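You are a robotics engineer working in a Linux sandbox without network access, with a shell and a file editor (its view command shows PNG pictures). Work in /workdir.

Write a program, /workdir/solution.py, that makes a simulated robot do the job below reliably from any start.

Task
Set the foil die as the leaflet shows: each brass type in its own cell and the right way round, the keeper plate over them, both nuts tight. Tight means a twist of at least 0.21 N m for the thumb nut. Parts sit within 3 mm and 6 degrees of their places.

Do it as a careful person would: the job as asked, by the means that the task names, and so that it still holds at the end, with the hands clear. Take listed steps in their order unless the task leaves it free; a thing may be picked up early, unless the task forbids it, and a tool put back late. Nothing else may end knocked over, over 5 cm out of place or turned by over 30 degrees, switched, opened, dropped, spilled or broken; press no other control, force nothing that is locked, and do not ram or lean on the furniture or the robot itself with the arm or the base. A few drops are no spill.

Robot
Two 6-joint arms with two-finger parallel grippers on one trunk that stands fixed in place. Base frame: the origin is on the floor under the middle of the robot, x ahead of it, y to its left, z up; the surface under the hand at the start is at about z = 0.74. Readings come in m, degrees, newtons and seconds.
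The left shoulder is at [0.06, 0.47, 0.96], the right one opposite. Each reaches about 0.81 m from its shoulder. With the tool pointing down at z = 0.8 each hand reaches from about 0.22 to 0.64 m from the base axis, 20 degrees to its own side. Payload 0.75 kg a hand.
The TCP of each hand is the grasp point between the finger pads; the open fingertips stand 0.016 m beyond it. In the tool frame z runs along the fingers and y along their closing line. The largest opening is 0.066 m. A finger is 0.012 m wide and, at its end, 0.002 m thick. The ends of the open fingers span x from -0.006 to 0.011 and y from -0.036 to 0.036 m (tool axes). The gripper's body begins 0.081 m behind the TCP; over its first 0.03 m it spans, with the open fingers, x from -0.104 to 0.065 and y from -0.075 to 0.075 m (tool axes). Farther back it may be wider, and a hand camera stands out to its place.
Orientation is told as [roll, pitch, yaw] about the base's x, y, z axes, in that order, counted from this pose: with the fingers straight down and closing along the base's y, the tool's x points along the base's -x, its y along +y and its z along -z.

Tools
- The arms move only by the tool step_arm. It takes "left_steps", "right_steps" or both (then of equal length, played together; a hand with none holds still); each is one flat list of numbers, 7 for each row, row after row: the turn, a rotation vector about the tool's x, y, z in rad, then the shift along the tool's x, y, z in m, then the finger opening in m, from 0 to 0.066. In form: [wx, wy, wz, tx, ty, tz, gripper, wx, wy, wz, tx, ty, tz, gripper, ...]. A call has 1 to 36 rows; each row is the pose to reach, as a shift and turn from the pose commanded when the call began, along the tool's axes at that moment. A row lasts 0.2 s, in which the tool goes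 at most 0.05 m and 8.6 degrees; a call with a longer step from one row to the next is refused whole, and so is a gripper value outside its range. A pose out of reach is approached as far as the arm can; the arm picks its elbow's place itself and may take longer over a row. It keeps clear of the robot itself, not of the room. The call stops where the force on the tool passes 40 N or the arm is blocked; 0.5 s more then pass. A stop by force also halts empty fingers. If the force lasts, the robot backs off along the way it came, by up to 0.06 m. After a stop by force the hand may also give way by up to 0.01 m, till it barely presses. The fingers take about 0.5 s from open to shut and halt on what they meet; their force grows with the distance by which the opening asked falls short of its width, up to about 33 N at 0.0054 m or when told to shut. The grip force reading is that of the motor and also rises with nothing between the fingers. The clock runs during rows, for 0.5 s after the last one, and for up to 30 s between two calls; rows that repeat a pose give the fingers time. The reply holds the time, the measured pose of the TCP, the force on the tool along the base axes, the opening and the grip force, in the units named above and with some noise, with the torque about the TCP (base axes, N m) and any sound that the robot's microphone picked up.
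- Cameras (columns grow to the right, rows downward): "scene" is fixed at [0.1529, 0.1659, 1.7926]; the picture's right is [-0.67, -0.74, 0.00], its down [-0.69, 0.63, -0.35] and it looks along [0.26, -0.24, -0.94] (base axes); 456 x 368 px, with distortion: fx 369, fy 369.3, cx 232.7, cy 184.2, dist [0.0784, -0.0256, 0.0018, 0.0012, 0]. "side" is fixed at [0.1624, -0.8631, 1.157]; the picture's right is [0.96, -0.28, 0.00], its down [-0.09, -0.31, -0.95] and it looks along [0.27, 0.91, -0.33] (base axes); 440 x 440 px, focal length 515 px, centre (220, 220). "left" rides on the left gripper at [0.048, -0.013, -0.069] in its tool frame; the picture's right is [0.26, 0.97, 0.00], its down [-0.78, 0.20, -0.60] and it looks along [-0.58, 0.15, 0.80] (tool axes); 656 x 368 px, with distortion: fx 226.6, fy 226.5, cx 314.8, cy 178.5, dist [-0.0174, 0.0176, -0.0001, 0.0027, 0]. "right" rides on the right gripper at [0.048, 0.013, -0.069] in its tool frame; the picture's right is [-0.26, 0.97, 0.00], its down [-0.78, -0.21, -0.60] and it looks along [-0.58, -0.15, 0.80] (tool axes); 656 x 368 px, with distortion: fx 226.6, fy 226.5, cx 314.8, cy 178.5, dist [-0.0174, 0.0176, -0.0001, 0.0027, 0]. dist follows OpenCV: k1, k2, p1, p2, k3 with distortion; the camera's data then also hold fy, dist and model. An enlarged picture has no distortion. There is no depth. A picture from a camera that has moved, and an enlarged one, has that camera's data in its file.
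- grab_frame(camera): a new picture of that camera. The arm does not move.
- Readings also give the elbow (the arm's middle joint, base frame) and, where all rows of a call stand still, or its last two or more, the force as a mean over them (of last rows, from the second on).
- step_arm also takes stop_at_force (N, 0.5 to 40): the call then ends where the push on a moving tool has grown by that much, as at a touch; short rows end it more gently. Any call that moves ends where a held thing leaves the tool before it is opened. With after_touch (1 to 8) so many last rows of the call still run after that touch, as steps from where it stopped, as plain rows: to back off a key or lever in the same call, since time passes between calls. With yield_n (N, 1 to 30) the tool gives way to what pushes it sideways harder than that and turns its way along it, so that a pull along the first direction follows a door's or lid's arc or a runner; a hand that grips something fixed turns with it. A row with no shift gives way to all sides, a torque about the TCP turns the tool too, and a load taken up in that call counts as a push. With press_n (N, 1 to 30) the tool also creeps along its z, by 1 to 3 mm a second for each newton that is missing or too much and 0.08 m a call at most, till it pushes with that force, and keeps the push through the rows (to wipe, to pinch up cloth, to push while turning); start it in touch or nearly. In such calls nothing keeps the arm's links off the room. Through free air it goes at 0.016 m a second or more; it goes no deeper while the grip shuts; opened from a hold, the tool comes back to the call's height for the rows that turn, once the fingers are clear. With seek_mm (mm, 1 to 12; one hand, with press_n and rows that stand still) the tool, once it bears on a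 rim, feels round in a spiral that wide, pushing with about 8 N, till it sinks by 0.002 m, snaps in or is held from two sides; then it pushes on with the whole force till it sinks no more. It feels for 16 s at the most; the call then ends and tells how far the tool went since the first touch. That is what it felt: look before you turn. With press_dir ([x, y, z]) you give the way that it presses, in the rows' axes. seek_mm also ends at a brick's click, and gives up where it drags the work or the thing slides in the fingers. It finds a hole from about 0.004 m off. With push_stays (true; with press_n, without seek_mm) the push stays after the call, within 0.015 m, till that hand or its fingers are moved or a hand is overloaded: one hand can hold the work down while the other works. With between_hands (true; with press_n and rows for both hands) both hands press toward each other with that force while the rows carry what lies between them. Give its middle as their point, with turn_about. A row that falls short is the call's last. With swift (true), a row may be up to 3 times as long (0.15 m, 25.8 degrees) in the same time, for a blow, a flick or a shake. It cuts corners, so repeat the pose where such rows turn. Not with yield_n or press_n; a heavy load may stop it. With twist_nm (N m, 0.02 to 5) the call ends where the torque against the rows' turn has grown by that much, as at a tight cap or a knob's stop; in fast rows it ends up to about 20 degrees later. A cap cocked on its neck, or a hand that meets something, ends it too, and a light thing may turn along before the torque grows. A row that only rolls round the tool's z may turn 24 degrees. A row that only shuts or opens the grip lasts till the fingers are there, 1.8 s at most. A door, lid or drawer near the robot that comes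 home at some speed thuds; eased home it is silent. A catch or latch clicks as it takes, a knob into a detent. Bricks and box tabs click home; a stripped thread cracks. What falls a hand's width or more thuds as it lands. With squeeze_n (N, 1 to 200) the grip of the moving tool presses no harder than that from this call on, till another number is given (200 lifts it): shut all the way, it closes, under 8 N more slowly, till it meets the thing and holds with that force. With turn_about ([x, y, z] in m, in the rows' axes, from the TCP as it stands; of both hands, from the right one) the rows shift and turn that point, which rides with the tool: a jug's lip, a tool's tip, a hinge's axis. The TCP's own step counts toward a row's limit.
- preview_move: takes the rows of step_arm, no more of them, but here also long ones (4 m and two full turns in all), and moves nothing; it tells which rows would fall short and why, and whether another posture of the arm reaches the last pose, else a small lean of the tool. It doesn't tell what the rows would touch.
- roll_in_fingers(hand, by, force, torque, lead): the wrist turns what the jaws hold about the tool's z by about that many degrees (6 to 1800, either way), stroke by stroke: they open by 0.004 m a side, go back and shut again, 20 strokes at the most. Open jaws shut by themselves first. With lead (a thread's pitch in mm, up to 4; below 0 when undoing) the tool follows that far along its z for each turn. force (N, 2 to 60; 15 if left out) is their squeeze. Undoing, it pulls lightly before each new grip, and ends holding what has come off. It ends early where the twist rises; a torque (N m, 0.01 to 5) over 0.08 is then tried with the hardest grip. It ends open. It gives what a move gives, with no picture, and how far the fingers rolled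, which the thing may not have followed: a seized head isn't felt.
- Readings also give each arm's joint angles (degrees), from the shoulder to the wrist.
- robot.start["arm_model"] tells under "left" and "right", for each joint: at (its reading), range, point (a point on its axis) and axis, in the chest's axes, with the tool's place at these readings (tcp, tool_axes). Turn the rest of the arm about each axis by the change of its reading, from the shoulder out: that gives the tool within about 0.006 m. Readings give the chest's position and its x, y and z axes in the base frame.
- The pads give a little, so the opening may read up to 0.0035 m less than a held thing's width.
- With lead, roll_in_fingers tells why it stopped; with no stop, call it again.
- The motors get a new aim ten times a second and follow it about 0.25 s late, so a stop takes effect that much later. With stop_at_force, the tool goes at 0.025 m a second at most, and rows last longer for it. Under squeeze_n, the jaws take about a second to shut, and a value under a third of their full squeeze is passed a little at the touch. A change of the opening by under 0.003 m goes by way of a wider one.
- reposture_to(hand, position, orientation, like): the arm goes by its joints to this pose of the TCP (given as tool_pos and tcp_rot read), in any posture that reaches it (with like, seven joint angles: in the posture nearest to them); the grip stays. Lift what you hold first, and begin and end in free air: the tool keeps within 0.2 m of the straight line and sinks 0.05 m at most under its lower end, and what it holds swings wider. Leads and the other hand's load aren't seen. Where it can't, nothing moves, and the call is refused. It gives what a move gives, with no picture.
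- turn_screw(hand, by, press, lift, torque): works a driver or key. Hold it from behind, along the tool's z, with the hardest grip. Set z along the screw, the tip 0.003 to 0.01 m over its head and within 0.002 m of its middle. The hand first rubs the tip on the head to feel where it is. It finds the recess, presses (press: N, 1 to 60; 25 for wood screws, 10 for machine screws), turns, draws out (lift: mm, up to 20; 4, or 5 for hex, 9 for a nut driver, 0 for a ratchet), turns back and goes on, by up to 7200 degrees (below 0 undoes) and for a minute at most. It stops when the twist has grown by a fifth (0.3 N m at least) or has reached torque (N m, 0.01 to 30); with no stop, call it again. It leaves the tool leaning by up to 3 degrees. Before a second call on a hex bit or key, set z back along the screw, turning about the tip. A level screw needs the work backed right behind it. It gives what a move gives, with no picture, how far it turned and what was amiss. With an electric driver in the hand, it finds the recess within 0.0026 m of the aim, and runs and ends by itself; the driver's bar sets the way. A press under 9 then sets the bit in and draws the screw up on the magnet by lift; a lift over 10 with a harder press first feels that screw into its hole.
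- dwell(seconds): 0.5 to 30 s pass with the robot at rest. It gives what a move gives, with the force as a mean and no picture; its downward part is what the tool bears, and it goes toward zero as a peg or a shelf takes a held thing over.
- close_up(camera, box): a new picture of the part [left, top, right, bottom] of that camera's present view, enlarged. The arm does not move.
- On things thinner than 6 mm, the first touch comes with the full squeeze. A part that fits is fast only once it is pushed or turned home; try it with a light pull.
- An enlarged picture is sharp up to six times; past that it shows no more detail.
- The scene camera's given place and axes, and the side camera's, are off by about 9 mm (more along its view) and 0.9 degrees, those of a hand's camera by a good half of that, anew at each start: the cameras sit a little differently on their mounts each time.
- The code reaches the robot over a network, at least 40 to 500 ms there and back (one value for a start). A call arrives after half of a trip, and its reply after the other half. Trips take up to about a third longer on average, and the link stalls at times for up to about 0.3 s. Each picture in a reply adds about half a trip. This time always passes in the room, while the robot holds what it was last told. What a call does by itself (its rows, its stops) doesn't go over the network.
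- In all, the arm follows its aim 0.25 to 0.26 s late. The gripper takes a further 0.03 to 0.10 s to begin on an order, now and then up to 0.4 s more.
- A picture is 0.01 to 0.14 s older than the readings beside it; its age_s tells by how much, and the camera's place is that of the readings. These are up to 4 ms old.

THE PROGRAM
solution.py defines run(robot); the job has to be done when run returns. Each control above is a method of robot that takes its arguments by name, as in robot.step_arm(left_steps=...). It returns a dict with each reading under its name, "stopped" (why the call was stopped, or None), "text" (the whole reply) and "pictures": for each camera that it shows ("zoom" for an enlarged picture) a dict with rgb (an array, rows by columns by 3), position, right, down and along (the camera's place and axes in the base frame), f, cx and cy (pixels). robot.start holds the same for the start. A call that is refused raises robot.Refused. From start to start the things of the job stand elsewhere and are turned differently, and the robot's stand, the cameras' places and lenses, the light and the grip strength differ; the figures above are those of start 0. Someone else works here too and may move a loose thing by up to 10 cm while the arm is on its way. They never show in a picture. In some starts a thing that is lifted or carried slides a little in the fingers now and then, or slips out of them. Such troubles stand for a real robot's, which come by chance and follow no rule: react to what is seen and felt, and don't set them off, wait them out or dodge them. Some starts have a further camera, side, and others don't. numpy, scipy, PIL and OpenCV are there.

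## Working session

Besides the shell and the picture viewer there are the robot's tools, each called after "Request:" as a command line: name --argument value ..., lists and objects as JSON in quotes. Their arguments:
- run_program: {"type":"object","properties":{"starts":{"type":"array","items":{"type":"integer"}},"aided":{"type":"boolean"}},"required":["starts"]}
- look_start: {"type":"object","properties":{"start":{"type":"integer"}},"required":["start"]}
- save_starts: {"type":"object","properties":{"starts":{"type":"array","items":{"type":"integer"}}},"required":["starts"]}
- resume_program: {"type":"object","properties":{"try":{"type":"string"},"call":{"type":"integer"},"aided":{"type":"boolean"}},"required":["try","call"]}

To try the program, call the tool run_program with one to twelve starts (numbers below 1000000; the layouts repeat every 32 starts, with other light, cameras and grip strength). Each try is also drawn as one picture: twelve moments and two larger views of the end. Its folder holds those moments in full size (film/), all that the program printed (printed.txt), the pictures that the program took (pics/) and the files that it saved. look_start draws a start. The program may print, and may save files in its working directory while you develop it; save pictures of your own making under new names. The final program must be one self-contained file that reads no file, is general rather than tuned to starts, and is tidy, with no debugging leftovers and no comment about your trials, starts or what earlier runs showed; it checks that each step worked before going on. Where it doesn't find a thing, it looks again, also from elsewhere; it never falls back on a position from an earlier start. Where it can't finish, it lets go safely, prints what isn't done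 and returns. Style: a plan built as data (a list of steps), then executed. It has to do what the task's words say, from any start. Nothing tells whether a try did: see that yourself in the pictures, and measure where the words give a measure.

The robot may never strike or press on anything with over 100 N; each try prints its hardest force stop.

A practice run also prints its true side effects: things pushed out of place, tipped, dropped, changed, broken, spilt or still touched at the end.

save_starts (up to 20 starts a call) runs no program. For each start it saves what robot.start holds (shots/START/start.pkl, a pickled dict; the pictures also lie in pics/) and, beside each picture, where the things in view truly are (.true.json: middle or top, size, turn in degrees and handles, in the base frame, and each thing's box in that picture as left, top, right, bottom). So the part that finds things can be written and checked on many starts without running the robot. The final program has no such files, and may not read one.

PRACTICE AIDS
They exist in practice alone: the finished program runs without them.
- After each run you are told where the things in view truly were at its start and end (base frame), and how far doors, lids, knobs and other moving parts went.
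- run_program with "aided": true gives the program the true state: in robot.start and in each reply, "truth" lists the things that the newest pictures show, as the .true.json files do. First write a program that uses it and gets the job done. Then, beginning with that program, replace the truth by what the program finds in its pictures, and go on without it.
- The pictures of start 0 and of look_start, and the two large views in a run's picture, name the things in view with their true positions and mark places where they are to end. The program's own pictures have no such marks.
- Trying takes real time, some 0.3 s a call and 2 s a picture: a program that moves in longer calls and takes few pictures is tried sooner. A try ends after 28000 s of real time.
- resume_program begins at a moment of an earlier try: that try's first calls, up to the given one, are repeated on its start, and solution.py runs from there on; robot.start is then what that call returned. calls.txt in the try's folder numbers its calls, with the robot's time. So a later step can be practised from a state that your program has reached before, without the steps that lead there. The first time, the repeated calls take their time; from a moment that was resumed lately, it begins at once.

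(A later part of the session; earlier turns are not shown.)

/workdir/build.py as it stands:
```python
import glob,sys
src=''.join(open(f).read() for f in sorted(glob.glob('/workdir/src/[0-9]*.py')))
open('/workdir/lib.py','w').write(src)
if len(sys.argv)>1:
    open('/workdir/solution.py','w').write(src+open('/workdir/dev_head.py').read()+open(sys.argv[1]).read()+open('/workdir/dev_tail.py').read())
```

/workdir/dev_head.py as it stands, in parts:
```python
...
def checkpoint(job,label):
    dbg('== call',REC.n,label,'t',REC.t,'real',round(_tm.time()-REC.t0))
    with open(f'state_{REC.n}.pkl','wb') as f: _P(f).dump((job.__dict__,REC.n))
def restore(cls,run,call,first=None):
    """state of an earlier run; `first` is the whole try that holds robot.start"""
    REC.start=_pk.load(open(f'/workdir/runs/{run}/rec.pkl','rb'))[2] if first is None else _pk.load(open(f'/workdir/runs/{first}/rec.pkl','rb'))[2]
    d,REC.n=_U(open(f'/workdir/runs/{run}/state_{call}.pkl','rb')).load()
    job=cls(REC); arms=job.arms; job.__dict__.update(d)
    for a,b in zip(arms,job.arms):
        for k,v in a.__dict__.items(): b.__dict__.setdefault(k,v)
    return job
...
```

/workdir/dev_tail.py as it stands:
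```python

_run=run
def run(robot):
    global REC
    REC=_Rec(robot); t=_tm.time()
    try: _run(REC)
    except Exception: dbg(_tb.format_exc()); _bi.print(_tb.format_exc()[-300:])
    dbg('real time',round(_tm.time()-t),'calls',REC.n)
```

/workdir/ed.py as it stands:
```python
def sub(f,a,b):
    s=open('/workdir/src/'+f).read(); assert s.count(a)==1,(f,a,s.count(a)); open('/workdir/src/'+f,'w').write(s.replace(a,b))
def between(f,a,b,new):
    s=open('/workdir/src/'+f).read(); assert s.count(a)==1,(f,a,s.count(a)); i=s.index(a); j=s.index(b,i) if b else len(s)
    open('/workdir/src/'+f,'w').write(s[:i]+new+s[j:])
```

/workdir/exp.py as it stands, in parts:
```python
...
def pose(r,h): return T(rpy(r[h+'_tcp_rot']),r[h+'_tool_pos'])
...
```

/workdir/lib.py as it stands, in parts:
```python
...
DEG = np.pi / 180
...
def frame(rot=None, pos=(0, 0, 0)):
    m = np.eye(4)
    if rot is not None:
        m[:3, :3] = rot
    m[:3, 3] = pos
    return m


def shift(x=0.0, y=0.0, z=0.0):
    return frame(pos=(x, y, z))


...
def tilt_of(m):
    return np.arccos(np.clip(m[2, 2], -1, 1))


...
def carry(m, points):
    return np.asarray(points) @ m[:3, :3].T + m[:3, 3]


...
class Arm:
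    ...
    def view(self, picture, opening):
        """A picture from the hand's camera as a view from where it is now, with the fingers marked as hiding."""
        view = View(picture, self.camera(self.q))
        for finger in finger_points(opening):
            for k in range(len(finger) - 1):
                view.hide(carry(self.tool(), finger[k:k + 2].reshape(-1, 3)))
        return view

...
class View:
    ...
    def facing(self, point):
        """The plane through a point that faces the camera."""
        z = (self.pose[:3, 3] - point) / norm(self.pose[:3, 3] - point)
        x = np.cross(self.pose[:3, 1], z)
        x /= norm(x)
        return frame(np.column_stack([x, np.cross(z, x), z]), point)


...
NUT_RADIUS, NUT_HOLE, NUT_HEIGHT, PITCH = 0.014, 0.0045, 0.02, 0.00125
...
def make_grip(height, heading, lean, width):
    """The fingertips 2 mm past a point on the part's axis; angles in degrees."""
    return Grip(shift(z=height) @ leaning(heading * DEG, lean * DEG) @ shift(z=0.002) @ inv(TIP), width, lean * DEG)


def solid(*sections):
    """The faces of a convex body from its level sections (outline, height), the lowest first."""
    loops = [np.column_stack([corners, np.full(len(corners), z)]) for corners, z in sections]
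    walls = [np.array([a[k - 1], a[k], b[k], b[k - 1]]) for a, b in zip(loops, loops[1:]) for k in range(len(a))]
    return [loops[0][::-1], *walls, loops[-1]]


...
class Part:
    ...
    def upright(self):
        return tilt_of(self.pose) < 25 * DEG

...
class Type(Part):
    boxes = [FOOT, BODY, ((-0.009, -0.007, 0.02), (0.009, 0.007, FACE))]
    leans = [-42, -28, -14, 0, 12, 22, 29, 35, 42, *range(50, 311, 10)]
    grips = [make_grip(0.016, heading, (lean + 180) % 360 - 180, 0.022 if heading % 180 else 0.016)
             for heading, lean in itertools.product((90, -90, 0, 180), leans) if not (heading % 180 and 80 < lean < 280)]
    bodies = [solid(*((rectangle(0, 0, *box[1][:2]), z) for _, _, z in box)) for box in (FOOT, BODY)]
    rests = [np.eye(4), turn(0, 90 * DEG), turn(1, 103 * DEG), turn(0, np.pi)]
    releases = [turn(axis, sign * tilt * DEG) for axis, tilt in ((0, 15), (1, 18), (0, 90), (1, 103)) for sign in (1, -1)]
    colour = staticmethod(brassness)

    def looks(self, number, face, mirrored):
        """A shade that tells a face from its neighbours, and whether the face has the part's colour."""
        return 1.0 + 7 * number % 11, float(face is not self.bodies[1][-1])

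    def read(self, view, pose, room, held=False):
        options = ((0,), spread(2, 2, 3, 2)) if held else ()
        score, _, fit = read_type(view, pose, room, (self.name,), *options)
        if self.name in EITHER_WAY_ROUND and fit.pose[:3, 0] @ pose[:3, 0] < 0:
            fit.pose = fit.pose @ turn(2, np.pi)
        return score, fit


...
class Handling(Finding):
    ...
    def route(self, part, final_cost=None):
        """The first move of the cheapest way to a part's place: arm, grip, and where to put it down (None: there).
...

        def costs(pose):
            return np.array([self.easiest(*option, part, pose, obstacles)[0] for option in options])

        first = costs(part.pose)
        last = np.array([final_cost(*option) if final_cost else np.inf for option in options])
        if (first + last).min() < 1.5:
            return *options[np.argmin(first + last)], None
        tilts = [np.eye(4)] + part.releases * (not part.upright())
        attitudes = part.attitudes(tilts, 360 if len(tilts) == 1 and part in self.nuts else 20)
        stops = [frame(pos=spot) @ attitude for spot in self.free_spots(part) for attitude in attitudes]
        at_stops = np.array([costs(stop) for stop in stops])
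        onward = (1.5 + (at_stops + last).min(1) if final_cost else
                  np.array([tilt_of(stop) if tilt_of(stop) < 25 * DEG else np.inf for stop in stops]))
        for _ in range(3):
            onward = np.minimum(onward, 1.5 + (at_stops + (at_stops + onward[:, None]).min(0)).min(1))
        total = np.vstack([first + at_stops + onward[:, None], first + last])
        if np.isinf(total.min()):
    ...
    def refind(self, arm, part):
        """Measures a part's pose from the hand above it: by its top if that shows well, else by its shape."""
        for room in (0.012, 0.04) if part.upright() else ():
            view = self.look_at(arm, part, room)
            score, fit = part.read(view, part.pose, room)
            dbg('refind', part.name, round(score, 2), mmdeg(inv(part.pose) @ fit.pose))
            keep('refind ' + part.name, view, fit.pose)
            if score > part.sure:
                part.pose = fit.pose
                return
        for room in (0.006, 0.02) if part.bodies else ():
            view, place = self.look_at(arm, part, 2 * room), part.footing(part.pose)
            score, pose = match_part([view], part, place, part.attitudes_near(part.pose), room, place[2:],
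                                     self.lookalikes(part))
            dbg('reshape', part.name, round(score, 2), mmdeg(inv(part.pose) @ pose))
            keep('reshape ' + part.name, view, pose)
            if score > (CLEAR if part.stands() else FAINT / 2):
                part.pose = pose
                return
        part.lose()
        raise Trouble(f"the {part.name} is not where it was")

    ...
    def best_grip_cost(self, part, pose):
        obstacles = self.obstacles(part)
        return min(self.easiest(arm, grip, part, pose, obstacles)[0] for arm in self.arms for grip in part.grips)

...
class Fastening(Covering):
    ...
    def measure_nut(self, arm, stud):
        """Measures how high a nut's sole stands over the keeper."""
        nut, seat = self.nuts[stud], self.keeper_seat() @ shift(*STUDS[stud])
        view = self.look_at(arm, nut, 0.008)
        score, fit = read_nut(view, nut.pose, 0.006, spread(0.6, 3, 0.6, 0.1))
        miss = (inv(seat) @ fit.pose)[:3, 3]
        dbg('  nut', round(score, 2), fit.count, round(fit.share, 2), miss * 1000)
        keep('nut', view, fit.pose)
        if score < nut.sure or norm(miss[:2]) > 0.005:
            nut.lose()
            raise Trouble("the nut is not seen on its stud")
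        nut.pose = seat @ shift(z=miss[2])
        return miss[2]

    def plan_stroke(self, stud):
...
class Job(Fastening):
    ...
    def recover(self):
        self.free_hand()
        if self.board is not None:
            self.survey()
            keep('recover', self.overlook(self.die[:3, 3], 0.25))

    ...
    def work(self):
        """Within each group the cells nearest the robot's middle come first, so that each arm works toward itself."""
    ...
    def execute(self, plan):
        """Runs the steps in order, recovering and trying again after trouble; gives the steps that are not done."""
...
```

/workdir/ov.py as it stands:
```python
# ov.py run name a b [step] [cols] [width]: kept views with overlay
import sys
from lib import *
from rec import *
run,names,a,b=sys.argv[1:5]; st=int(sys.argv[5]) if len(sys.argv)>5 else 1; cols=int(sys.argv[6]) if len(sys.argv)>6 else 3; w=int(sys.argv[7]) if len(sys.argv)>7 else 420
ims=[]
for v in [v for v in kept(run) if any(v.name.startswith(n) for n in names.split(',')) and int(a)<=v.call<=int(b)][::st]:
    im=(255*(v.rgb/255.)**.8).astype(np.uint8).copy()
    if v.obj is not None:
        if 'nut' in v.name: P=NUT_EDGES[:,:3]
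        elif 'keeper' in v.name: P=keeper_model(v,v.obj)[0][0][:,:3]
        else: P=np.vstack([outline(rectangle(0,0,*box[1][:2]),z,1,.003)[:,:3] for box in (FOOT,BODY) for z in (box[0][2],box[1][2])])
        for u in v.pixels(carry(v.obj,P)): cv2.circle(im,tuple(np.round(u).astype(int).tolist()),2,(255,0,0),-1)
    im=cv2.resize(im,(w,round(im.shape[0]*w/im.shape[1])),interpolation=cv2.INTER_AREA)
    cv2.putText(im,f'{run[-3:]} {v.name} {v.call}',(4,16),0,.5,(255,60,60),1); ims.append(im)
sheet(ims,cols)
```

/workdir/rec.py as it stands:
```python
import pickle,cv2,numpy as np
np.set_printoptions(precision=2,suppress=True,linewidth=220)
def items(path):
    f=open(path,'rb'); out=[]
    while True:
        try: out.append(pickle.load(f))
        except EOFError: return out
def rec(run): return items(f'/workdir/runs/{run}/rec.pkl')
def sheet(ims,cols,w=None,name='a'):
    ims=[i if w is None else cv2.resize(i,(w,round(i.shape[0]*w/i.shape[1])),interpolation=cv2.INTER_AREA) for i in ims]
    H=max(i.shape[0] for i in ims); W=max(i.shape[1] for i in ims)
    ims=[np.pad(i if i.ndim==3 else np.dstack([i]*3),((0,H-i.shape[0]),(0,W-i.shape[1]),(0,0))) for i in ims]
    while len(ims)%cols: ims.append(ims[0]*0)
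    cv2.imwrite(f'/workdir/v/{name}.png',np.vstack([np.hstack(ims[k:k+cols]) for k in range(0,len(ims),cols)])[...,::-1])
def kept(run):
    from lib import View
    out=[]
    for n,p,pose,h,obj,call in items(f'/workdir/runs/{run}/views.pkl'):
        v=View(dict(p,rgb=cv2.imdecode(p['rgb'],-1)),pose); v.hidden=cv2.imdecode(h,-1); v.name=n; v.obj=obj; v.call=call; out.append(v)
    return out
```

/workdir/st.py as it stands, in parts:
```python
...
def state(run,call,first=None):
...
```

```bash
cd /workdir && python3 ov.py 044_start120 nut 1047 1200 2 4 320; for d in runs/04[4]_start* runs/03[3-8]_start*; do echo $d $(awk '/tighten the/{printf " |"} /^  nut/{s=$0; sub(/.*\[/,"",s); sub(/\]/,"",s); n=split(s,a," "); if(f) printf " %.1f(%.1f)",a[3],$4} /tighten the/{f=1}' $d/log.txt); done | cut -c1-260
```

```text
runs/044_start114
runs/044_start115 | 9.3(0.8) 8.8(0.8) 8.4(0.8) 8.0(0.8) 7.5(0.8) 7.1(0.8) 6.6(0.8) 6.0(0.7) 5.4(0.8) 5.0(0.8) 4.7(0.8) 4.0(0.8) 3.6(0.8) 3.1(0.8) 2.6(0.7) 2.0(0.8) 2.0(0.7) | 9.8(0.6) 8.8(0.5) 7.8(0.7) 6.5(0.7) 5.5(0.7) 4.4(0.7) 3.1(0.7) 2.5(0.7)
runs/044_start116
runs/044_start117 | 9.6(0.8) 8.6(0.8) 7.5(0.8) 6.2(0.8) 5.3(0.8) 4.1(0.8) 3.0(0.8) 2.2(0.8) | 9.7(0.9) 8.4(1.0) 7.4(1.0) 6.3(0.9) 5.0(1.0) 4.0(0.9) 2.8(0.9) 2.1(0.8)
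runs/044_start118 | 9.4(0.9) 8.7(0.8) 7.5(0.9) 6.4(0.9) 5.3(0.9) 4.2(0.9) 3.1(0.8) 2.4(0.9) | 9.4(1.0) 8.5(1.0) 7.5(1.0) 6.1(1.0) 5.1(1.0) 4.0(1.0) 2.8(0.9) 2.1(0.9)
runs/044_start119
runs/044_start120 | 8.9(0.9) 7.7(0.9) 6.7(0.8) 5.6(0.8) 4.3(0.8) 3.0(0.9) 2.0(0.9) 1.4(0.9) | 9.3(0.7) 8.9(0.5) 8.1(0.5) 7.3(0.5) 5.9(0.5) 7.2(0.4) 6.7(0.3) 6.3(0.3) 6.2(0.4) 6.7(0.3) 6.7(0.3) | | 6.8(0.3) 6.7(0.4) 6.3(0.4) 6.4(0.3) 6.1(0.3) 5.8(0.4) 5.8(0.4) 
runs/044_start121 | 9.8(0.8) 8.9(0.7) 7.8(0.8) 6.7(0.8) 5.5(0.8) 4.3(0.8) 3.3(0.7) 2.5(0.8) | 9.6(0.9) 8.8(0.9) 7.4(1.0) 6.3(1.0) 5.2(0.9) 4.2(0.9) 3.0(0.9) 2.5(0.9)
runs/033_start102 | 9.4(0.8) 8.2(0.9) 7.3(0.9) 5.9(0.8) 5.1(0.9) 3.7(0.9) 2.5(0.9) 2.0(0.8) | 9.5(0.8) 8.5(0.8) 7.5(0.8) 6.2(0.8) 5.1(0.8) 3.8(0.8) 2.8(0.8) 2.0(0.8) 1.9(0.8)
runs/033_start103 | 8.9(0.8) 8.9(0.8) 9.0(0.6) 8.4(0.6) 8.2(0.6) 8.0(0.6) 7.6(0.5) 7.4(0.5) 6.8(0.5) 6.9(0.4) 6.1(0.6) 5.8(0.5) 5.4(0.5) 4.5(0.6) 4.4(0.5) 4.2(0.5) 3.8(0.4) | | | | | | | | | | | | |
runs/033_start104 | 9.7(0.8) 8.5(0.9) 7.5(0.9) 6.5(0.9) 5.3(0.8) 4.0(0.9) 3.2(0.8) 1.9(0.8) | 9.6(1.0) 8.5(1.0) 7.3(0.9) 6.2(1.0) 5.2(1.0) 4.0(0.9) 3.0(0.9) 2.2(0.9)
runs/033_start105 | 9.7(0.8) 8.8(0.9) 7.5(0.9) 6.5(0.8) 5.4(0.9) 4.1(0.9) 2.8(0.8) 2.4(0.9) | 9.3(0.9) 8.3(0.9) 7.2(0.9) 6.0(0.9) 4.8(0.9) 3.9(0.9) 2.7(0.9) 1.9(0.8)
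runs/033_start106 | 9.1(0.7) 8.1(0.8) 6.8(0.8) 5.8(0.8) 4.7(0.8) 3.5(0.8) 2.2(0.8) 1.6(0.8) | 10.2(0.8) 9.2(0.8) 8.2(0.8) 6.9(0.9) 5.9(0.9) 4.7(0.8) 3.5(0.8) 2.7(0.9)
runs/033_start107 | 9.6(0.9) 8.6(0.8) 7.6(0.9) 6.2(0.8) 5.0(0.8) 4.1(0.9) 2.9(0.9) 1.9(0.8) | 9.8(0.8) 8.8(0.8) 7.6(0.8) 6.4(0.9) 5.5(0.8) 4.3(0.8) 3.4(0.8) 2.4(0.8)
runs/033_start98
runs/033_start99 | 9.4(0.8) 8.4(0.9) 7.4(0.8) 6.0(0.8) 5.2(0.9) 3.9(0.8) 2.7(0.9) 2.3(0.8) | 10.0(1.0) 8.6(1.0) 7.3(1.0) 6.5(1.0) 5.4(1.0) 4.0(1.0) 2.9(1.0) 2.2(0.9)
runs/034_start102
runs/035_start102
runs/036_start103
runs/036_start108
runs/036_start109
runs/036_start110
runs/036_start111
runs/036_start112
runs/036_start113
runs/036_start98
runs/037_start103 | 9.2(0.7) 9.0(0.8) 8.8(0.7) 8.9(0.8) 8.4(0.8) 7.9(0.7) 7.4(0.8) 7.1(0.8) 6.7(0.8) 6.2(0.8) 5.7(0.8) 5.4(0.8) 5.0(0.8) 4.5(0.8) 4.2(0.7) 3.9(0.8) 3.5(0.8) 3.1(0.8) 2.6(0.7) 2.2(0.7) 1.9(0.7) | 10.0(1.0) 8.6(1.0) 7.4(1.0) 6.2(1.0) 5.2(1.0) 4.0
runs/037_start98 | 9.8(0.8) 8.6(0.8) 7.6(0.8) 6.3(0.7) 5.3(0.8) 4.0(0.8) 2.9(0.8) 2.3(0.8) | 9.6(1.0) 8.8(1.0) 7.5(1.0) 6.3(0.9) 5.3(0.9) 3.8(0.9) 3.0(0.9) 2.0(0.9)
runs/038_start108 | 9.2(0.6) 8.7(0.6) 8.6(0.5) 8.4(0.6) 7.7(0.7) 7.0(0.7) 6.6(0.6) 5.8(0.7) 5.3(0.6) 5.3(0.6) 5.0(0.5) 4.2(0.6) 3.8(0.6) 3.2(0.7) 2.7(0.6) 2.2(0.6) 1.7(0.6) | -7.8(0.2) | | -3.4(0.4) | | -3.5(0.4) | | -7.5(0.2) | | -7.3(0.3) | | -6.9(0.2) | | -
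runs/038_start109 | 8.8(0.8) 8.9(0.8) 8.6(0.8) 8.1(0.8) 7.5(0.7) 7.3(0.7) 6.8(0.7) 6.3(0.8) 5.9(0.7) 5.4(0.7) 4.9(0.7) 4.4(0.7) 3.7(0.8) 3.4(0.7) 2.8(0.7) 2.9(0.7) 2.0(0.7) | 9.5(1.0) 8.6(1.0) 7.4(0.9) 6.2(0.9) 5.0(1.0) 3.9(1.0) 2.6(0.9) 2.2(0.9)
runs/038_start110
runs/038_start111 | 9.6(0.8) 9.3(0.6) 8.9(0.8) 8.4(0.8) 7.9(0.7) 7.5(0.7) 7.0(0.7) 7.2(0.6) 6.4(0.7) 5.9(0.6) 5.3(0.7) 5.5(0.6) 4.7(0.7) 5.0(0.6) 4.6(0.5) 3.8(0.6) 3.8(0.5) 3.5(0.5) 3.4(0.6) | 9.6(0.9) 8.5(0.9) 7.5(0.9) 6.0(1.0) 4.9(1.0) 3.8(0.9) 2.5(0.9) 2.0(
runs/038_start112
runs/038_start113 | 9.8(0.7) 9.1(0.6) 7.9(0.6) 7.0(0.7) 5.9(0.5) 4.8(0.7) 3.4(0.7) 2.8(0.7) | 9.5(0.9) 9.3(0.9) 9.4(0.9) 9.1(0.9) 8.6(0.8) 8.1(0.8) 7.4(1.0) 6.9(0.8) 6.2(0.9) 5.9(0.9) 5.4(0.9) 4.8(0.9) 4.3(0.8) 3.8(0.9) 3.3(0.9) 2.8(0.9) 2.3(0.9) 2.0(0.9)
```

View /workdir/v/a.png

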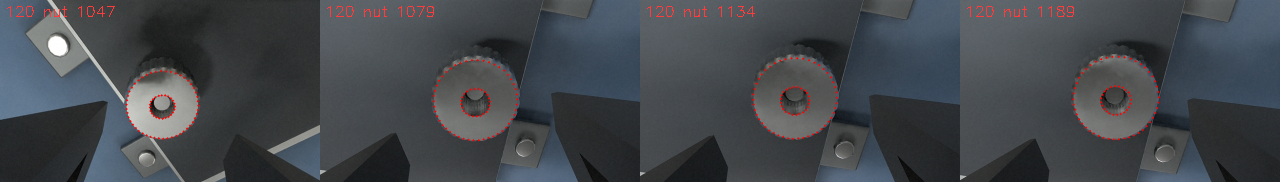

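```bash
cd /workdir && cat src/30_view.py; sed -n '/^def glyph_template/,$p' src/45_type.py; cat rec.py
```

```text
# ---------------------------------------------------------------- pictures

CHANNELS = {"grey": (0.34, 0.33, 0.33), "red": (1, 0, 0), "green": (0, 1, 0), "blue": (0, 0, 1),
            "warm": (0.7, 0.5, -1.2), "cool": (-1, 0, 1.3)}


class View:
    """A picture without distortion, and its camera's pose."""

    def __init__(self, picture, pose):
        self.rgb, self.pose = picture["rgb"], pose
        self.f, self.centre = picture["f"], np.array([picture["cx"], picture["cy"]])
        self.size = np.array(self.rgb.shape[1::-1])
        self.hidden = np.zeros(self.rgb.shape[:2], np.uint8)
        self.channels = {}

    def pixels(self, points):
        p = carry(inv(self.pose), points)
        return self.f * p[..., :2] / np.maximum(p[..., 2:], 0.002) + self.centre

    def on_level(self, pixels, z):
        """Where these pixels' rays meet the height z."""
        flat_rays = (np.asarray(pixels, float) - self.centre) / self.f
        rays = np.concatenate([flat_rays, np.ones_like(flat_rays[..., :1])], -1) @ self.pose[:3, :3].T
        return self.pose[:3, 3] + rays * (z - self.pose[2, 3]) / np.minimum(rays[..., 2:], -1e-3)

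    def box_round(self, points, margin):
        if points is None:
            return [0, 0, *self.size.tolist()]
        points = np.reshape(points, (-1, 1, 3)) + box_corners([-margin] * 3, [margin] * 3)
        u = np.clip(self.pixels(points.reshape(-1, 3)), 0, self.size)
        half = self.size / 2 * np.clip((np.ptp(u, axis=0) / self.size).max(), 1 / 6, 1)
        middle = np.clip((u.min(0) + u.max(0)) / 2, half, self.size - half)
        return np.clip([middle - half, middle + half], 0, self.size).ravel().tolist()

    def hull(self, points, into):
        u = np.clip(self.pixels(points), -5000, 5000)
        return cv2.fillConvexPoly(into, cv2.convexHull(np.round(u).astype(np.int32)), 1)

    def hide(self, points):
        """Marks what lies behind a convex body as unseen."""
        self.hull(points, self.hidden)

    def sees(self, pixels, hidden=None, rim=3):
        u = np.round(pixels).astype(int)
        inside = ((u >= rim) & (u < self.size - rim)).all(-1)
        u = np.clip(u, 0, self.size - 1)
        return inside & ((self.hidden if hidden is None else hidden)[u[..., 1], u[..., 0]] == 0)

    def channel(self, name, blur=0.8):
        if (name, blur) not in self.channels:
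            self.channels[name, blur] = cv2.GaussianBlur(self.rgb @ np.float32(CHANNELS[name]), (0, 0), blur)
        return self.channels[name, blur]

    def distance(self, pose):
        return max(norm(pose[:3, 3] - self.pose[:3, 3]), 0.02)

    def reaches(self, pose, first):
        """Search widths in pixels for a fit that begins `first` metres off."""
        return np.geomspace(max(2.5, first * self.f / self.distance(pose)), 2, 4).round()

    def redraw(self, image, pose, half, cell, border=0):
        """An image of this view's size redrawn on the plane of `pose`; columns go along its x, rows along its y."""
        k = np.array([[self.f, 0, self.centre[0]], [0, self.f, self.centre[1]], [0, 0, 1]])
        count = 2 * np.round(np.array(half) / cell).astype(int) + 1
        grid = np.array([[cell, 0, -cell * (count[0] // 2)], [0, cell, -cell * (count[1] // 2)], [0, 0, 1]])
        return cv2.warpPerspective(image, k @ (inv(self.pose) @ pose)[:3][:, [0, 1, 3]] @ grid, tuple(count.tolist()),
                                   flags=cv2.WARP_INVERSE_MAP | cv2.INTER_LINEAR, borderValue=border)

    def plan(self, channel, pose, half, cell, border=0):
        blur = max(0.8, round(0.4 * self.f * cell / self.distance(pose)))
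        return self.redraw(self.channel(channel, blur), pose, half, cell, border)

    def facing(self, point):
        """The plane through a point that faces the camera."""
        z = (self.pose[:3, 3] - point) / norm(self.pose[:3, 3] - point)
        x = np.cross(self.pose[:3, 1], z)
        x /= norm(x)
        return frame(np.column_stack([x, np.cross(z, x), z]), point)


def edge(a, b, bright, step, trim=0.0):
    """Points along a line, each with the line's direction and the side on which the picture is brighter."""
    a, b = np.array(a, float), np.array(b, float)
    length = norm(b - a)
    count = max(1, int((length - 2 * trim) / step))
    along = trim + (np.arange(count) + 0.5) / count * (length - 2 * trim)
    return np.column_stack([a + np.outer(along, b - a) / length, np.tile(np.r_[(b - a) / length, bright], (count, 1))])


def outline(corners, z, sign, step, trim=0.0):
    """The edges of a level, anticlockwise polygon; sign 1 where it is brighter outside."""
    corners = np.array(corners, float)
    return np.vstack([edge([*a, z], [*b, z], sign * np.array([b[1] - a[1], a[0] - b[0], 0]) / norm(b - a), step, trim)
                      for a, b in zip(corners, np.roll(corners, -1, 0))])


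def rectangle(x, y, half_x, half_y):
    return np.array([[x - half_x, y - half_y], [x + half_x, y - half_y], [x + half_x, y + half_y],
                     [x - half_x, y + half_y]])


def ring(x, y, z, radius, sign, count=24):
    c, s = np.cos(np.arange(count) * 2 * np.pi / count), np.sin(np.arange(count) * 2 * np.pi / count)
    return np.column_stack([x + radius * c, y + radius * s, z + 0 * c, -s, c, 0 * c, sign * c, sign * s, 0 * c])


def find_edges(view, pose, edges, channel, reach, hidden=None):
    """Looks across each model edge for a step in the picture.

    Gives the model points for which one was found, its pixels and normals, and how many points were in sight.
    """
    u = view.pixels(carry(pose, edges[:, :3]))
    sight = view.sees(u, hidden)
    edges, u = edges[sight], u[sight]
    if not len(edges):
        return edges[:, :3], u, u, 0
    along, bright = (view.pixels(carry(pose, edges[:, :3] + edges[:, k:k + 3] * 1e-4)) - u for k in (3, 6))
    along /= norm(along, axis=1)[:, None] + 1e-12
    normal = along[:, ::-1] * (-1, 1)
    normal *= np.sign((normal * bright).sum(1))[:, None]
    offsets = np.arange(-reach - 1.5, reach + 1.51, 0.5)
    profile = 0
    for aside in (-1.5, 0, 1.5):
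        at = np.float32(u[:, None] + normal[:, None] * offsets[:, None] + along[:, None] * aside)
        profile += cv2.remap(view.channel(channel), at, None, cv2.INTER_LINEAR, borderMode=cv2.BORDER_REPLICATE) / 3
    slope, offsets = profile[:, 4:] - profile[:, :-4], offsets[2:-2]
    k = np.clip(np.argmax(slope * np.exp(-0.5 * (offsets / reach) ** 2), 1), 1, len(offsets) - 2)
    a, b, c = (slope[np.arange(len(k)), k + d] for d in (-1, 0, 1))
    offset = offsets[k] + 0.25 * np.clip((a - c) / np.minimum(a - 2 * b + c, -1e-6), -2, 2)
    good = (b > 5) & (b >= a) & (b >= c)
    return edges[good, :3], (u + normal * offset[:, None])[good], normal[good], len(edges)


class Fit:
    """A body's pose fitted to edges in pictures.

    `model(view, pose)` lists (edges, channel, hidden); `spread` is the doubt of the first guess in the body's
    axes, in m and rad; `reaches` are the search widths in pixels, round after round.
    """

    def __init__(self, views, guess, model, spread, reaches=(8, 5, 3, 2)):
        prior = np.diag(1 / np.square(spread))
        self.pose, self.count, self.share, self.weight = guess, 0, 0.0, prior
        for reach in reaches:
            found = [(view, *find_edges(view, self.pose, edges, channel, reach, hidden))
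                     for view in views for edges, channel, hidden in model(view, self.pose)]
            if sum(len(f[1]) for f in found) < 8:
                self.count, self.share = 0, 0.0
                return
            for _ in range(4):
                r, jac = (np.concatenate(part) for part in zip(*(self.linearise(*f[:4]) for f in found)))
                w = 1 / (1 + (r / (0.3 * reach)) ** 2) / max(0.4 * reach, 1.2) ** 2
                self.weight = jac.T @ (jac * w[:, None]) + prior
                pull = jac.T @ (w * r) + prior @ to_twist(inv(guess) @ self.pose)
                self.pose = self.pose @ from_twist(-np.linalg.solve(self.weight, pull))
            self.count = int((abs(r) < 1).sum())
            self.share = self.count / sum(f[4] for f in found)

    def linearise(self, view, points, pixels, normals):
        m = inv(view.pose) @ self.pose
        p = carry(m, points)
        ray = p[:, :2] / p[:, 2:]
        slope = np.column_stack([normals, -(normals * ray).sum(1)]) * view.f / p[:, 2:] @ m[:3, :3]
        return ((view.f * ray + view.centre - pixels) * normals).sum(1), np.hstack([slope, np.cross(points, slope)])


def spread(across, up, tilt, yaw):
    """A pose's doubt from mm and degrees."""
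    return np.array([across * MM, across * MM, up * MM, tilt * DEG, tilt * DEG, yaw * DEG])


def best_match(plan, template, cell):
    """A template's best score on a plan, and its offset there from the middle."""
    scores = cv2.matchTemplate(plan, template, cv2.TM_CCOEFF_NORMED)
    _, best, _, at = cv2.minMaxLoc(scores)
    return best, (np.array(at) - np.array(scores.shape[::-1]) // 2) * cell


def match_turned(view, channel, pose, half, cell, template, yaws, scales=(1,), border=0):
    """Slides a template over a plane at several turns and scales; gives (score, pose) for each, best first."""
    results = []
    for yaw in yaws:
        for scale in scales:
            plane = pose @ turn(2, yaw)
            plane[:3, 3] += (pose[:3, 3] - view.pose[:3, 3]) * (1 / scale - 1)
            score, offset = best_match(view.plan(channel, plane, half, cell, border), template, cell)
            results.append((score, plane @ shift(*offset)))
    return sorted(results, key=lambda result: -result[0])


def drawing(half, cell, ground, shapes):
    """A template: polygons, each with its brightness, on a plain ground."""
    count = 2 * np.round(np.array(half) / cell).astype(int) + 1
    image = np.full(count[::-1] * 4, ground, np.float32)
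    for corners, value in shapes:
        at = (np.array(corners) / cell + count / 2) * 4 - 0.5
        cv2.fillPoly(image, [np.round(at * 16).astype(np.int32)], value, shift=4)
    return cv2.resize(image, tuple(count.tolist()), interpolation=cv2.INTER_AREA)


def glyph_template(glyph, cell):
    return drawing((0.01, 0.0072), cell, 0, [(loop, float(k == 0)) for k, loop in enumerate(GLYPHS[glyph])])


def glyph_likeness(view, pose, glyph):
    """How well the picture shows this glyph on a type at this pose; 1 at best."""
    cell = 0.00025
    face = view.plan("red", pose @ shift(z=FACE), (0.01, 0.0072), cell)
    return float(cv2.matchTemplate(face, glyph_template(glyph, cell), cv2.TM_CCOEFF_NORMED)[0, 0])


def read_type(view, guess, room, glyphs=tuple(GLYPHS), yaws=np.arange(0, 360, 10) * DEG, doubt=spread(3, 1.5, 0.5, 8)):
    """The type within `room` of a guessed pose: its likeness, glyph and fit."""
    cell, matches = 0.0006, []
    for yaw in yaws:
        face = guess @ turn(2, yaw) @ shift(z=FACE)
        plan = view.plan("red", face, np.add((0.01, 0.0072), room), cell)
        for glyph in glyphs:
            score, offset = best_match(plan, glyph_template(glyph, cell), cell)
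            matches.append((score, glyph, face @ shift(*offset, -FACE)))
    matches.sort(key=lambda match: -match[0])
    results, tried = [], []
    for score, glyph, pose in matches:
        if len(tried) == 4 or score < matches[0][0] - 0.2:
            break
        if not any(glyph == other and pose[:3, 0] @ ahead > 0.8 for other, ahead in tried):
            tried.append((glyph, pose[:3, 0]))
            fit = Fit([view], pose, type_model(glyph), doubt, view.reaches(pose, 0.0012))
            results.append((glyph_likeness(view, fit.pose, glyph), glyph, fit))
    return max(results, key=lambda result: result[0])


import pickle,cv2,numpy as np
np.set_printoptions(precision=2,suppress=True,linewidth=220)
def items(path):
    f=open(path,'rb'); out=[]
    while True:
        try: out.append(pickle.load(f))
        except EOFError: return out
def rec(run): return items(f'/workdir/runs/{run}/rec.pkl')
def sheet(ims,cols,w=None,name='a'):
    ims=[i if w is None else cv2.resize(i,(w,round(i.shape[0]*w/i.shape[1])),interpolation=cv2.INTER_AREA) for i in ims]
    H=max(i.shape[0] for i in ims); W=max(i.shape[1] for i in ims)
    ims=[np.pad(i if i.ndim==3 else np.dstack([i]*3),((0,H-i.shape[0]),(0,W-i.shape[1]),(0,0))) for i in ims]
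    while len(ims)%cols: ims.append(ims[0]*0)
    cv2.imwrite(f'/workdir/v/{name}.png',np.vstack([np.hstack(ims[k:k+cols]) for k in range(0,len(ims),cols)])[...,::-1])
def kept(run):
    from lib import View
    out=[]
    for n,p,pose,h,obj,call in items(f'/workdir/runs/{run}/views.pkl'):
        v=View(dict(p,rgb=cv2.imdecode(p['rgb'],-1)),pose); v.hidden=cv2.imdecode(h,-1); v.name=n; v.obj=obj; v.call=call; out.append(v)
    return out
```

```bash
cd /workdir && cat > t27.py <<'E'
import glob,re
from lib import *
from rec import *
for d in sorted(glob.glob('runs/044_start*')+glob.glob('runs/03[378]_start*')):
    run=d[5:]
    L=[l for l in open(d+'/log.txt') if l.startswith('  nut ')]
    V=[v for v in kept(run) if v.name=='nut']
    if not L or len(L)!=len(V): continue
    out=[]
    for l,v in zip(L,V):
        miss=np.array(l[l.index('[')+1:l.index(']')].split(),float)
        ray=carry(v.obj,(0,0,.02))-v.pose[:3,3]; ray/=norm(ray)
        t=-(ray[:2]@miss[:2])/(ray[:2]@ray[:2]+.1)
        out.append((miss[2],miss[2]+t*ray[2],norm(ray[:2])))
    o=np.array(out); dz=o[:,1]-o[:,0]
    print(run,'slant %.2f-%.2f'%(o[:,2].min(),o[:,2].max()),'change %.1f..%.1f'%(dz.min(),dz.max()),'first',o[:2,1].round(1),'lows',np.sort(o[:,1])[:3].round(1),'last %.1f -> %.1f'%tuple(o[-1,:2]))
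E
python3 t27.py
```

```text
033_start102 slant 0.37-0.78 change -1.6..0.5 first [7.9 8.9] lows [1.9 2.4 2.5] last 1.9 -> 1.9
033_start103 slant 0.48-0.88 change -2.6..-0.1 first [8.  8.9] lows [1.3 1.7 1.9] last 3.8 -> 1.3
033_start104 slant 0.35-0.51 change -0.8..0.3 first [8.9 8.7] lows [2.  2.1 2.7] last 2.2 -> 2.0
033_start105 slant 0.37-0.81 change -1.0..-0.2 first [8.  8.2] lows [1.8 1.8 2.1] last 1.9 -> 1.8
033_start106 slant 0.39-0.84 change -1.2..1.5 first [8.3 8.7] lows [2.5 2.9 3.2] last 2.7 -> 2.5
033_start107 slant 0.36-0.78 change -1.2..1.0 first [7.9 9.1] lows [1.7 2.5 3. ] last 2.4 -> 3.0
033_start99 slant 0.36-0.86 change -0.8..0.4 first [8.9 8.7] lows [1.6 2.2 2.3] last 2.2 -> 1.6
037_start103 slant 0.38-0.90 change -0.9..-0.2 first [8.6 9. ] lows [1.2 1.4 1.9] last 2.4 -> 1.9
037_start98 slant 0.34-0.66 change -1.2..0.0 first [8.3 8.5] lows [1.7 2.1 2.5] last 2.0 -> 1.7
038_start108 slant 0.38-0.67 change -5.5..2.9 first [8.1 2.3] lows [-5.1 -4.9 -4.7] last -3.4 -> -4.3
038_start109 slant 0.35-0.62 change -1.3..0.0 first [8.4 8.6] lows [0.7 1.8 2. ] last 2.2 -> 2.2
038_start111 slant 0.33-0.70 change -1.9..-0.2 first [8.7 9.2] lows [1.6 1.7 1.7] last 2.0 -> 1.7
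038_start113 slant 0.38-0.69 change -1.4..0.1 first [8.4 9.9] lows [1.  1.5 1.8] last 2.0 -> 1.0
044_start114 slant 0.63-0.63 change -0.6..-0.6 first [9.] lows [9.] last 9.6 -> 9.0
044_start115 slant 0.36-0.82 change -0.9..-0.0 first [9.1 9.2] lows [1.2 1.4 1.7] last 2.5 -> 2.3
044_start117 slant 0.37-0.51 change -0.8..0.0 first [8.9 8.6] lows [1.8 1.9 2.6] last 2.1 -> 1.9
044_start118 slant 0.35-0.57 change -1.0..0.6 first [ 8.4 10. ] lows [1.8 2.1 2.4] last 2.1 -> 1.8
044_start120 slant 0.35-0.47 change -3.2..1.8 first [ 7.5 10.5] lows [2.9 3.1 3.3] last 5.5 -> 3.4
044_start121 slant 0.35-0.50 change -1.0..0.1 first [9.3 8.8] lows [1.7 2.2 2.5] last 2.5 -> 1.7
```

```bash
cd /workdir && cat > p1.py <<'E'
from ed import *
sub('85_nuts.py','''        miss = (inv(seat) @ fit.pose)[:3, 3]
''','''        miss, ray = (fit.pose - seat)[:3, 3], view.facing(carry(fit.pose, (0, 0, NUT_HEIGHT)))[:3, 2]
''')
sub('85_nuts.py','''        nut.pose = seat @ shift(z=miss[2])
        return miss[2]
''','''        height = miss[2] - ray[2] * (ray[:2] @ miss[:2]) / (ray[:2] @ ray[:2] + 0.1)
        nut.pose = seat @ shift(z=height)
        return height
''')
sub('85_nuts.py','''"""Measures how high a nut's sole stands over the keeper."""''','''"""Measures how high a nut's sole stands over the keeper: by its size, and by where it shows along the stud."""''')
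sub('70_types.py','for room in (0.012, 0.04) if part.upright() else ():','for room in (0.012, 0.04) if part.upright() or part is self.keeper else ():')
sub('70_types.py','''        tilts = [np.eye(4)] + part.releases * (not part.upright())
''','''        tilts = [np.eye(4)] + ([] if part.upright() else [frame(part.pose[:3, :3]), *part.releases])
''')
between('48_parts.py','    leans = [-42','    bodies = [solid(*((rect','''    leans = [-42, -28, -14, 0, 12, 22, 29, 35, 42, *range(50, 181, 10), *range(-170, -49, 10)]
    grips = [make_grip(0.016, heading, lean, 0.016) if heading % 180 == 0
             else make_grip(0.016, heading, lean, 0.022) if abs(lean) <= 80 else make_grip(0.0035, heading, lean, 0.03)
             for heading, lean in itertools.product((90, -90, 0, 180), leans)]
''')
E
python3 p1.py; python3 build.py; cat > t28.py <<'E'
from st import *
from lib import *
import time
for run,call,get in (('044_start114',742,lambda j:j.nuts[1]),('044_start116',221,lambda j:j.types[7])):
    j=state(run,call); p=get(j); new=type(p); print(p.name,p.pose[:3,3],tilt_of(p.pose)/DEG)
    t=time.time(); print('best',j.best_grip_cost(p,p.pose))
    try:
        for _ in range(4):
            arm,g,stop=j.route(p); print(arm.side,g.lean/DEG,g.width,stop[:3,3],tilt_of(stop)/DEG,time.time()-t); p.pose=stop
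            if p.upright(): break
    except Trouble as e: print(e)
E
python3 t28.py
```

```text
nut [0.47 0.06 0.78] 180.0
best 0.25373051059685275
left -170.0 0.028 [0.32 0.18 0.76] 180.0 35.01314973831177
left 140.0 0.028 [ 0.31 -0.17  0.75] 90.0 67.02808880805969
right 59.99999999999999 0.028 [0.32 0.18 0.74] 14.999999999999995 90.48555564880371
B [ 0.5  -0.08  0.77] 119.99999999999999
best 0.02598392212567179
right 119.99999999999999 0.03 [0.31 0.11 0.75] 90.0 17.233622074127197
left 59.99999999999999 0.022 [ 0.32 -0.18  0.74] 14.999999999999995 34.123777866363525
```

```bash
cd /workdir && cat > e21.py <<'E'
CASES={1929:('044_start114',742,None,'start the right nut',3),554:('044_start116',221,None,'set the B in cell 8',2),1940:('044_start119',729,None,'lay the keeper',1)}
def run(robot):
    t=robot.start['time']; run,call,first,title,n=CASES[min(CASES,key=lambda k:abs(k-t))]
    job=restore(Job,run,call,first)
    checkpoint(job,(run,t))
    job.recover()
    plan=job.work(); k=[s.title for s in plan].index(title)
    print('left',[s.title for s in job.execute(plan[k:k+n])])
E
python3 build.py e21.py
```

```text
(no output)
```

Request:
resume_program --try "044_start116" --call 221 --aided true

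```text
start 116: the program ran to its end; ended at 868 s after 101 calls; force stops 0; side effects: none; picture: runs/045_start116/film.png
truly, at the start (base frame, m): letter b type middle [0.446, -0.235, 0.754], turned 153.0 degrees; letter r type middle [0.499, 0.218, 0.754], turned -122.0 degrees; letter i type middle [0.471, 0.313, 0.754], turned -128.0 degrees; letter m type middle [0.332, -0.258, 0.754], turned -134.0 degrees; letter c type middle [0.337, 0.189, 0.754], turned -102.0 degrees; letter a type middle [0.391, -0.391, 0.754], turned -19.0 degrees; letter s type middle [0.416, 0.248, 0.754], turned -12.0 degrees; letter k type middle [0.513, -0.197, 0.754], turned -65.0 degrees; diamond type middle [0.412, 0.308, 0.754], turned -13.0 degrees; letter n type middle [0.518, -0.248, 0.754], turned 28.0 degrees; letter o type middle [0.557, 0.308, 0.754], turned -110.0 degrees; figure eight type middle [0.465, -0.297, 0.754], turned -92.0 degrees; diamond type middle [0.553, 0.187, 0.754], turned 96.0 degrees; keeper plate middle [0.628, -0.013, 0.761], turned -95.0 degrees; thumb nut middle [0.655, 0.23, 0.75], turned -123.0 degrees; thumb nut middle [0.662, -0.192, 0.75], turned -86.0 degrees
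truly, at the end (base frame, m): letter b type middle [0.506, -0.071, 0.764], turned -90.0 degrees; letter r type middle [0.506, -0.05, 0.764], turned -90.0 degrees; letter i type middle [0.506, -0.03, 0.764], turned 90.0 degrees; letter m type middle [0.506, -0.01, 0.764], turned -90.0 degrees; letter c type middle [0.506, 0.01, 0.764], turned -90.0 degrees; letter a type middle [0.391, -0.391, 0.754], turned -19.0 degrees; letter s type middle [0.416, 0.248, 0.754], turned -12.0 degrees; letter k type middle [0.513, -0.197, 0.754], turned -65.0 degrees; diamond type middle [0.412, 0.308, 0.754], turned -13.0 degrees; letter n type middle [0.518, -0.248, 0.754], turned 28.0 degrees; letter o type middle [0.557, 0.308, 0.754], turned -110.0 degrees; figure eight type middle [0.465, -0.297, 0.754], turned -92.0 degrees; diamond type middle [0.553, 0.187, 0.754], turned 96.0 degrees; keeper plate middle [0.628, -0.013, 0.761], turned -95.0 degrees; thumb nut middle [0.655, 0.23, 0.75], turned -123.0 degrees; thumb nut middle [0.662, -0.192, 0.75], turned -86.0 degrees
left []
```

Request:
resume_program --try "044_start119" --call 729 --aided true

```text
start 119: the program ran to its end; ended at 2144 s after 90 calls; force stops 0; side effects: none; picture: runs/046_start119/film.png
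truly, at the start (base frame, m): letter b type middle [0.54, -0.162, 0.754], turned 12.0 degrees; letter r type middle [0.576, 0.229, 0.754], turned -102.0 degrees; letter i type middle [0.503, 0.386, 0.754], turned 50.0 degrees; letter m type middle [0.402, -0.203, 0.754], turned 94.0 degrees; letter c type middle [0.422, 0.267, 0.754], turned -5.0 degrees; letter a type middle [0.363, -0.254, 0.754], turned 102.0 degrees; letter s type middle [0.46, 0.489, 0.754], turned -179.0 degrees; letter k type middle [0.445, -0.132, 0.754], turned -24.0 degrees; diamond type middle [0.496, 0.274, 0.754], turned -73.0 degrees; letter n type middle [0.58, -0.122, 0.754], turned -10.0 degrees; letter o type middle [0.577, 0.322, 0.754], turned -50.0 degrees; figure eight type middle [0.519, -0.214, 0.754], turned -75.0 degrees; diamond type middle [0.523, 0.234, 0.754], turned -94.0 degrees; keeper plate middle [0.633, 0.05, 0.761], turned -90.0 degrees; thumb nut middle [0.67, 0.299, 0.75], turned 122.0 degrees; thumb nut middle [0.586, -0.186, 0.75], turned 85.0 degrees
truly, at the end (base frame, m): letter b type middle [0.506, -0.021, 0.764], turned -90.0 degrees; letter r type middle [0.506, 0.0, 0.764], turned -90.0 degrees; letter i type middle [0.506, 0.02, 0.764], turned -90.0 degrees; letter m type middle [0.506, 0.04, 0.764], turned -90.0 degrees; letter c type middle [0.506, 0.06, 0.764], turned -90.0 degrees; letter a type middle [0.506, 0.08, 0.764], turned -90.0 degrees; letter s type middle [0.506, 0.1, 0.764], turned -90.0 degrees; letter k type middle [0.506, 0.12, 0.764], turned -90.0 degrees; diamond type middle [0.444, 0.01, 0.764], turned -90.0 degrees; letter n type middle [0.444, 0.03, 0.764], turned 90.0 degrees; letter o type middle [0.444, 0.05, 0.764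], turned -90.0 degrees; figure eight type middle [0.444, 0.07, 0.764], turned -90.0 degrees; diamond type middle [0.444, 0.09, 0.764], turned -90.0 degrees; keeper plate middle [0.476, 0.049, 0.765], turned -90.0 degrees; thumb nut middle [0.67, 0.299, 0.75], turned 122.0 degrees; thumb nut middle [0.586, -0.186, 0.75], turned 85.0 degrees
lay the keeper: the left arm was stopped
left []
```

Request:
resume_program --try "044_start114" --call 742 --aided true

```text
start 114: the program ran to its end; ended at 3202 s after 535 calls; force stops 0; side effects: none; picture: runs/047_start114/film.png
truly, at the start (base frame, m): letter b type middle [0.5, -0.219, 0.754], turned -81.0 degrees; letter r type middle [0.469, 0.192, 0.754], turned 16.0 degrees; letter i type middle [0.544, 0.198, 0.754], turned -96.0 degrees; letter m type middle [0.439, -0.32, 0.754], turned 79.0 degrees; letter c type middle [0.362, 0.183, 0.754], turned 74.0 degrees; letter a type middle [0.513, -0.427, 0.754], turned -58.0 degrees; letter s type middle [0.512, 0.328, 0.754], turned -44.0 degrees; letter k type middle [0.387, -0.165, 0.754], turned -112.0 degrees; diamond type middle [0.302, 0.258, 0.754], turned 170.0 degrees; letter n type middle [0.544, -0.266, 0.754], turned -42.0 degrees; letter o type middle [0.382, 0.259, 0.754], turned -87.0 degrees; figure eight type middle [0.583, -0.321, 0.754], turned 0.0 degrees; diamond type middle [0.469, 0.261, 0.754], turned 8.0 degrees; keeper plate middle [0.65, -0.051, 0.761], turned -88.0 degrees; thumb nut middle [0.59, 0.139, 0.75], turned -163.0 degrees; thumb nut middle [0.63, -0.275, 0.75], turned -147.0 degrees
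truly, at the end (base frame, m): letter b type middle [0.506, -0.07, 0.764], turned -90.0 degrees; letter r type middle [0.506, -0.05, 0.764], turned -90.0 degrees; letter i type middle [0.506, -0.03, 0.764], turned -90.0 degrees; letter m type middle [0.506, -0.01, 0.764], turned -90.0 degrees; letter c type middle [0.506, 0.01, 0.764], turned -90.0 degrees; letter a type middle [0.506, 0.03, 0.764], turned -90.0 degrees; letter s type middle [0.506, 0.05, 0.764], turned -90.0 degrees; letter k type middle [0.506, 0.07, 0.764], turned -90.0 degrees; diamond type middle [0.444, -0.04, 0.764], turned 90.0 degrees; letter n type middle [0.444, -0.02, 0.764], turned 90.0 degrees; letter o type middle [0.444, 0.0, 0.764], turned -90.0 degrees; figure eight type middle [0.444, 0.02, 0.764], turned -90.0 degrees; diamond type middle [0.444, 0.04, 0.764], turned -90.0 degrees; keeper plate middle [0.475, 0.001, 0.765], turned -90.0 degrees; thumb nut middle [0.475, 0.121, 0.772], turned -175.0 degrees; thumb nut middle [0.475, -0.121, 0.772], turned -157.0 degrees
left []
```

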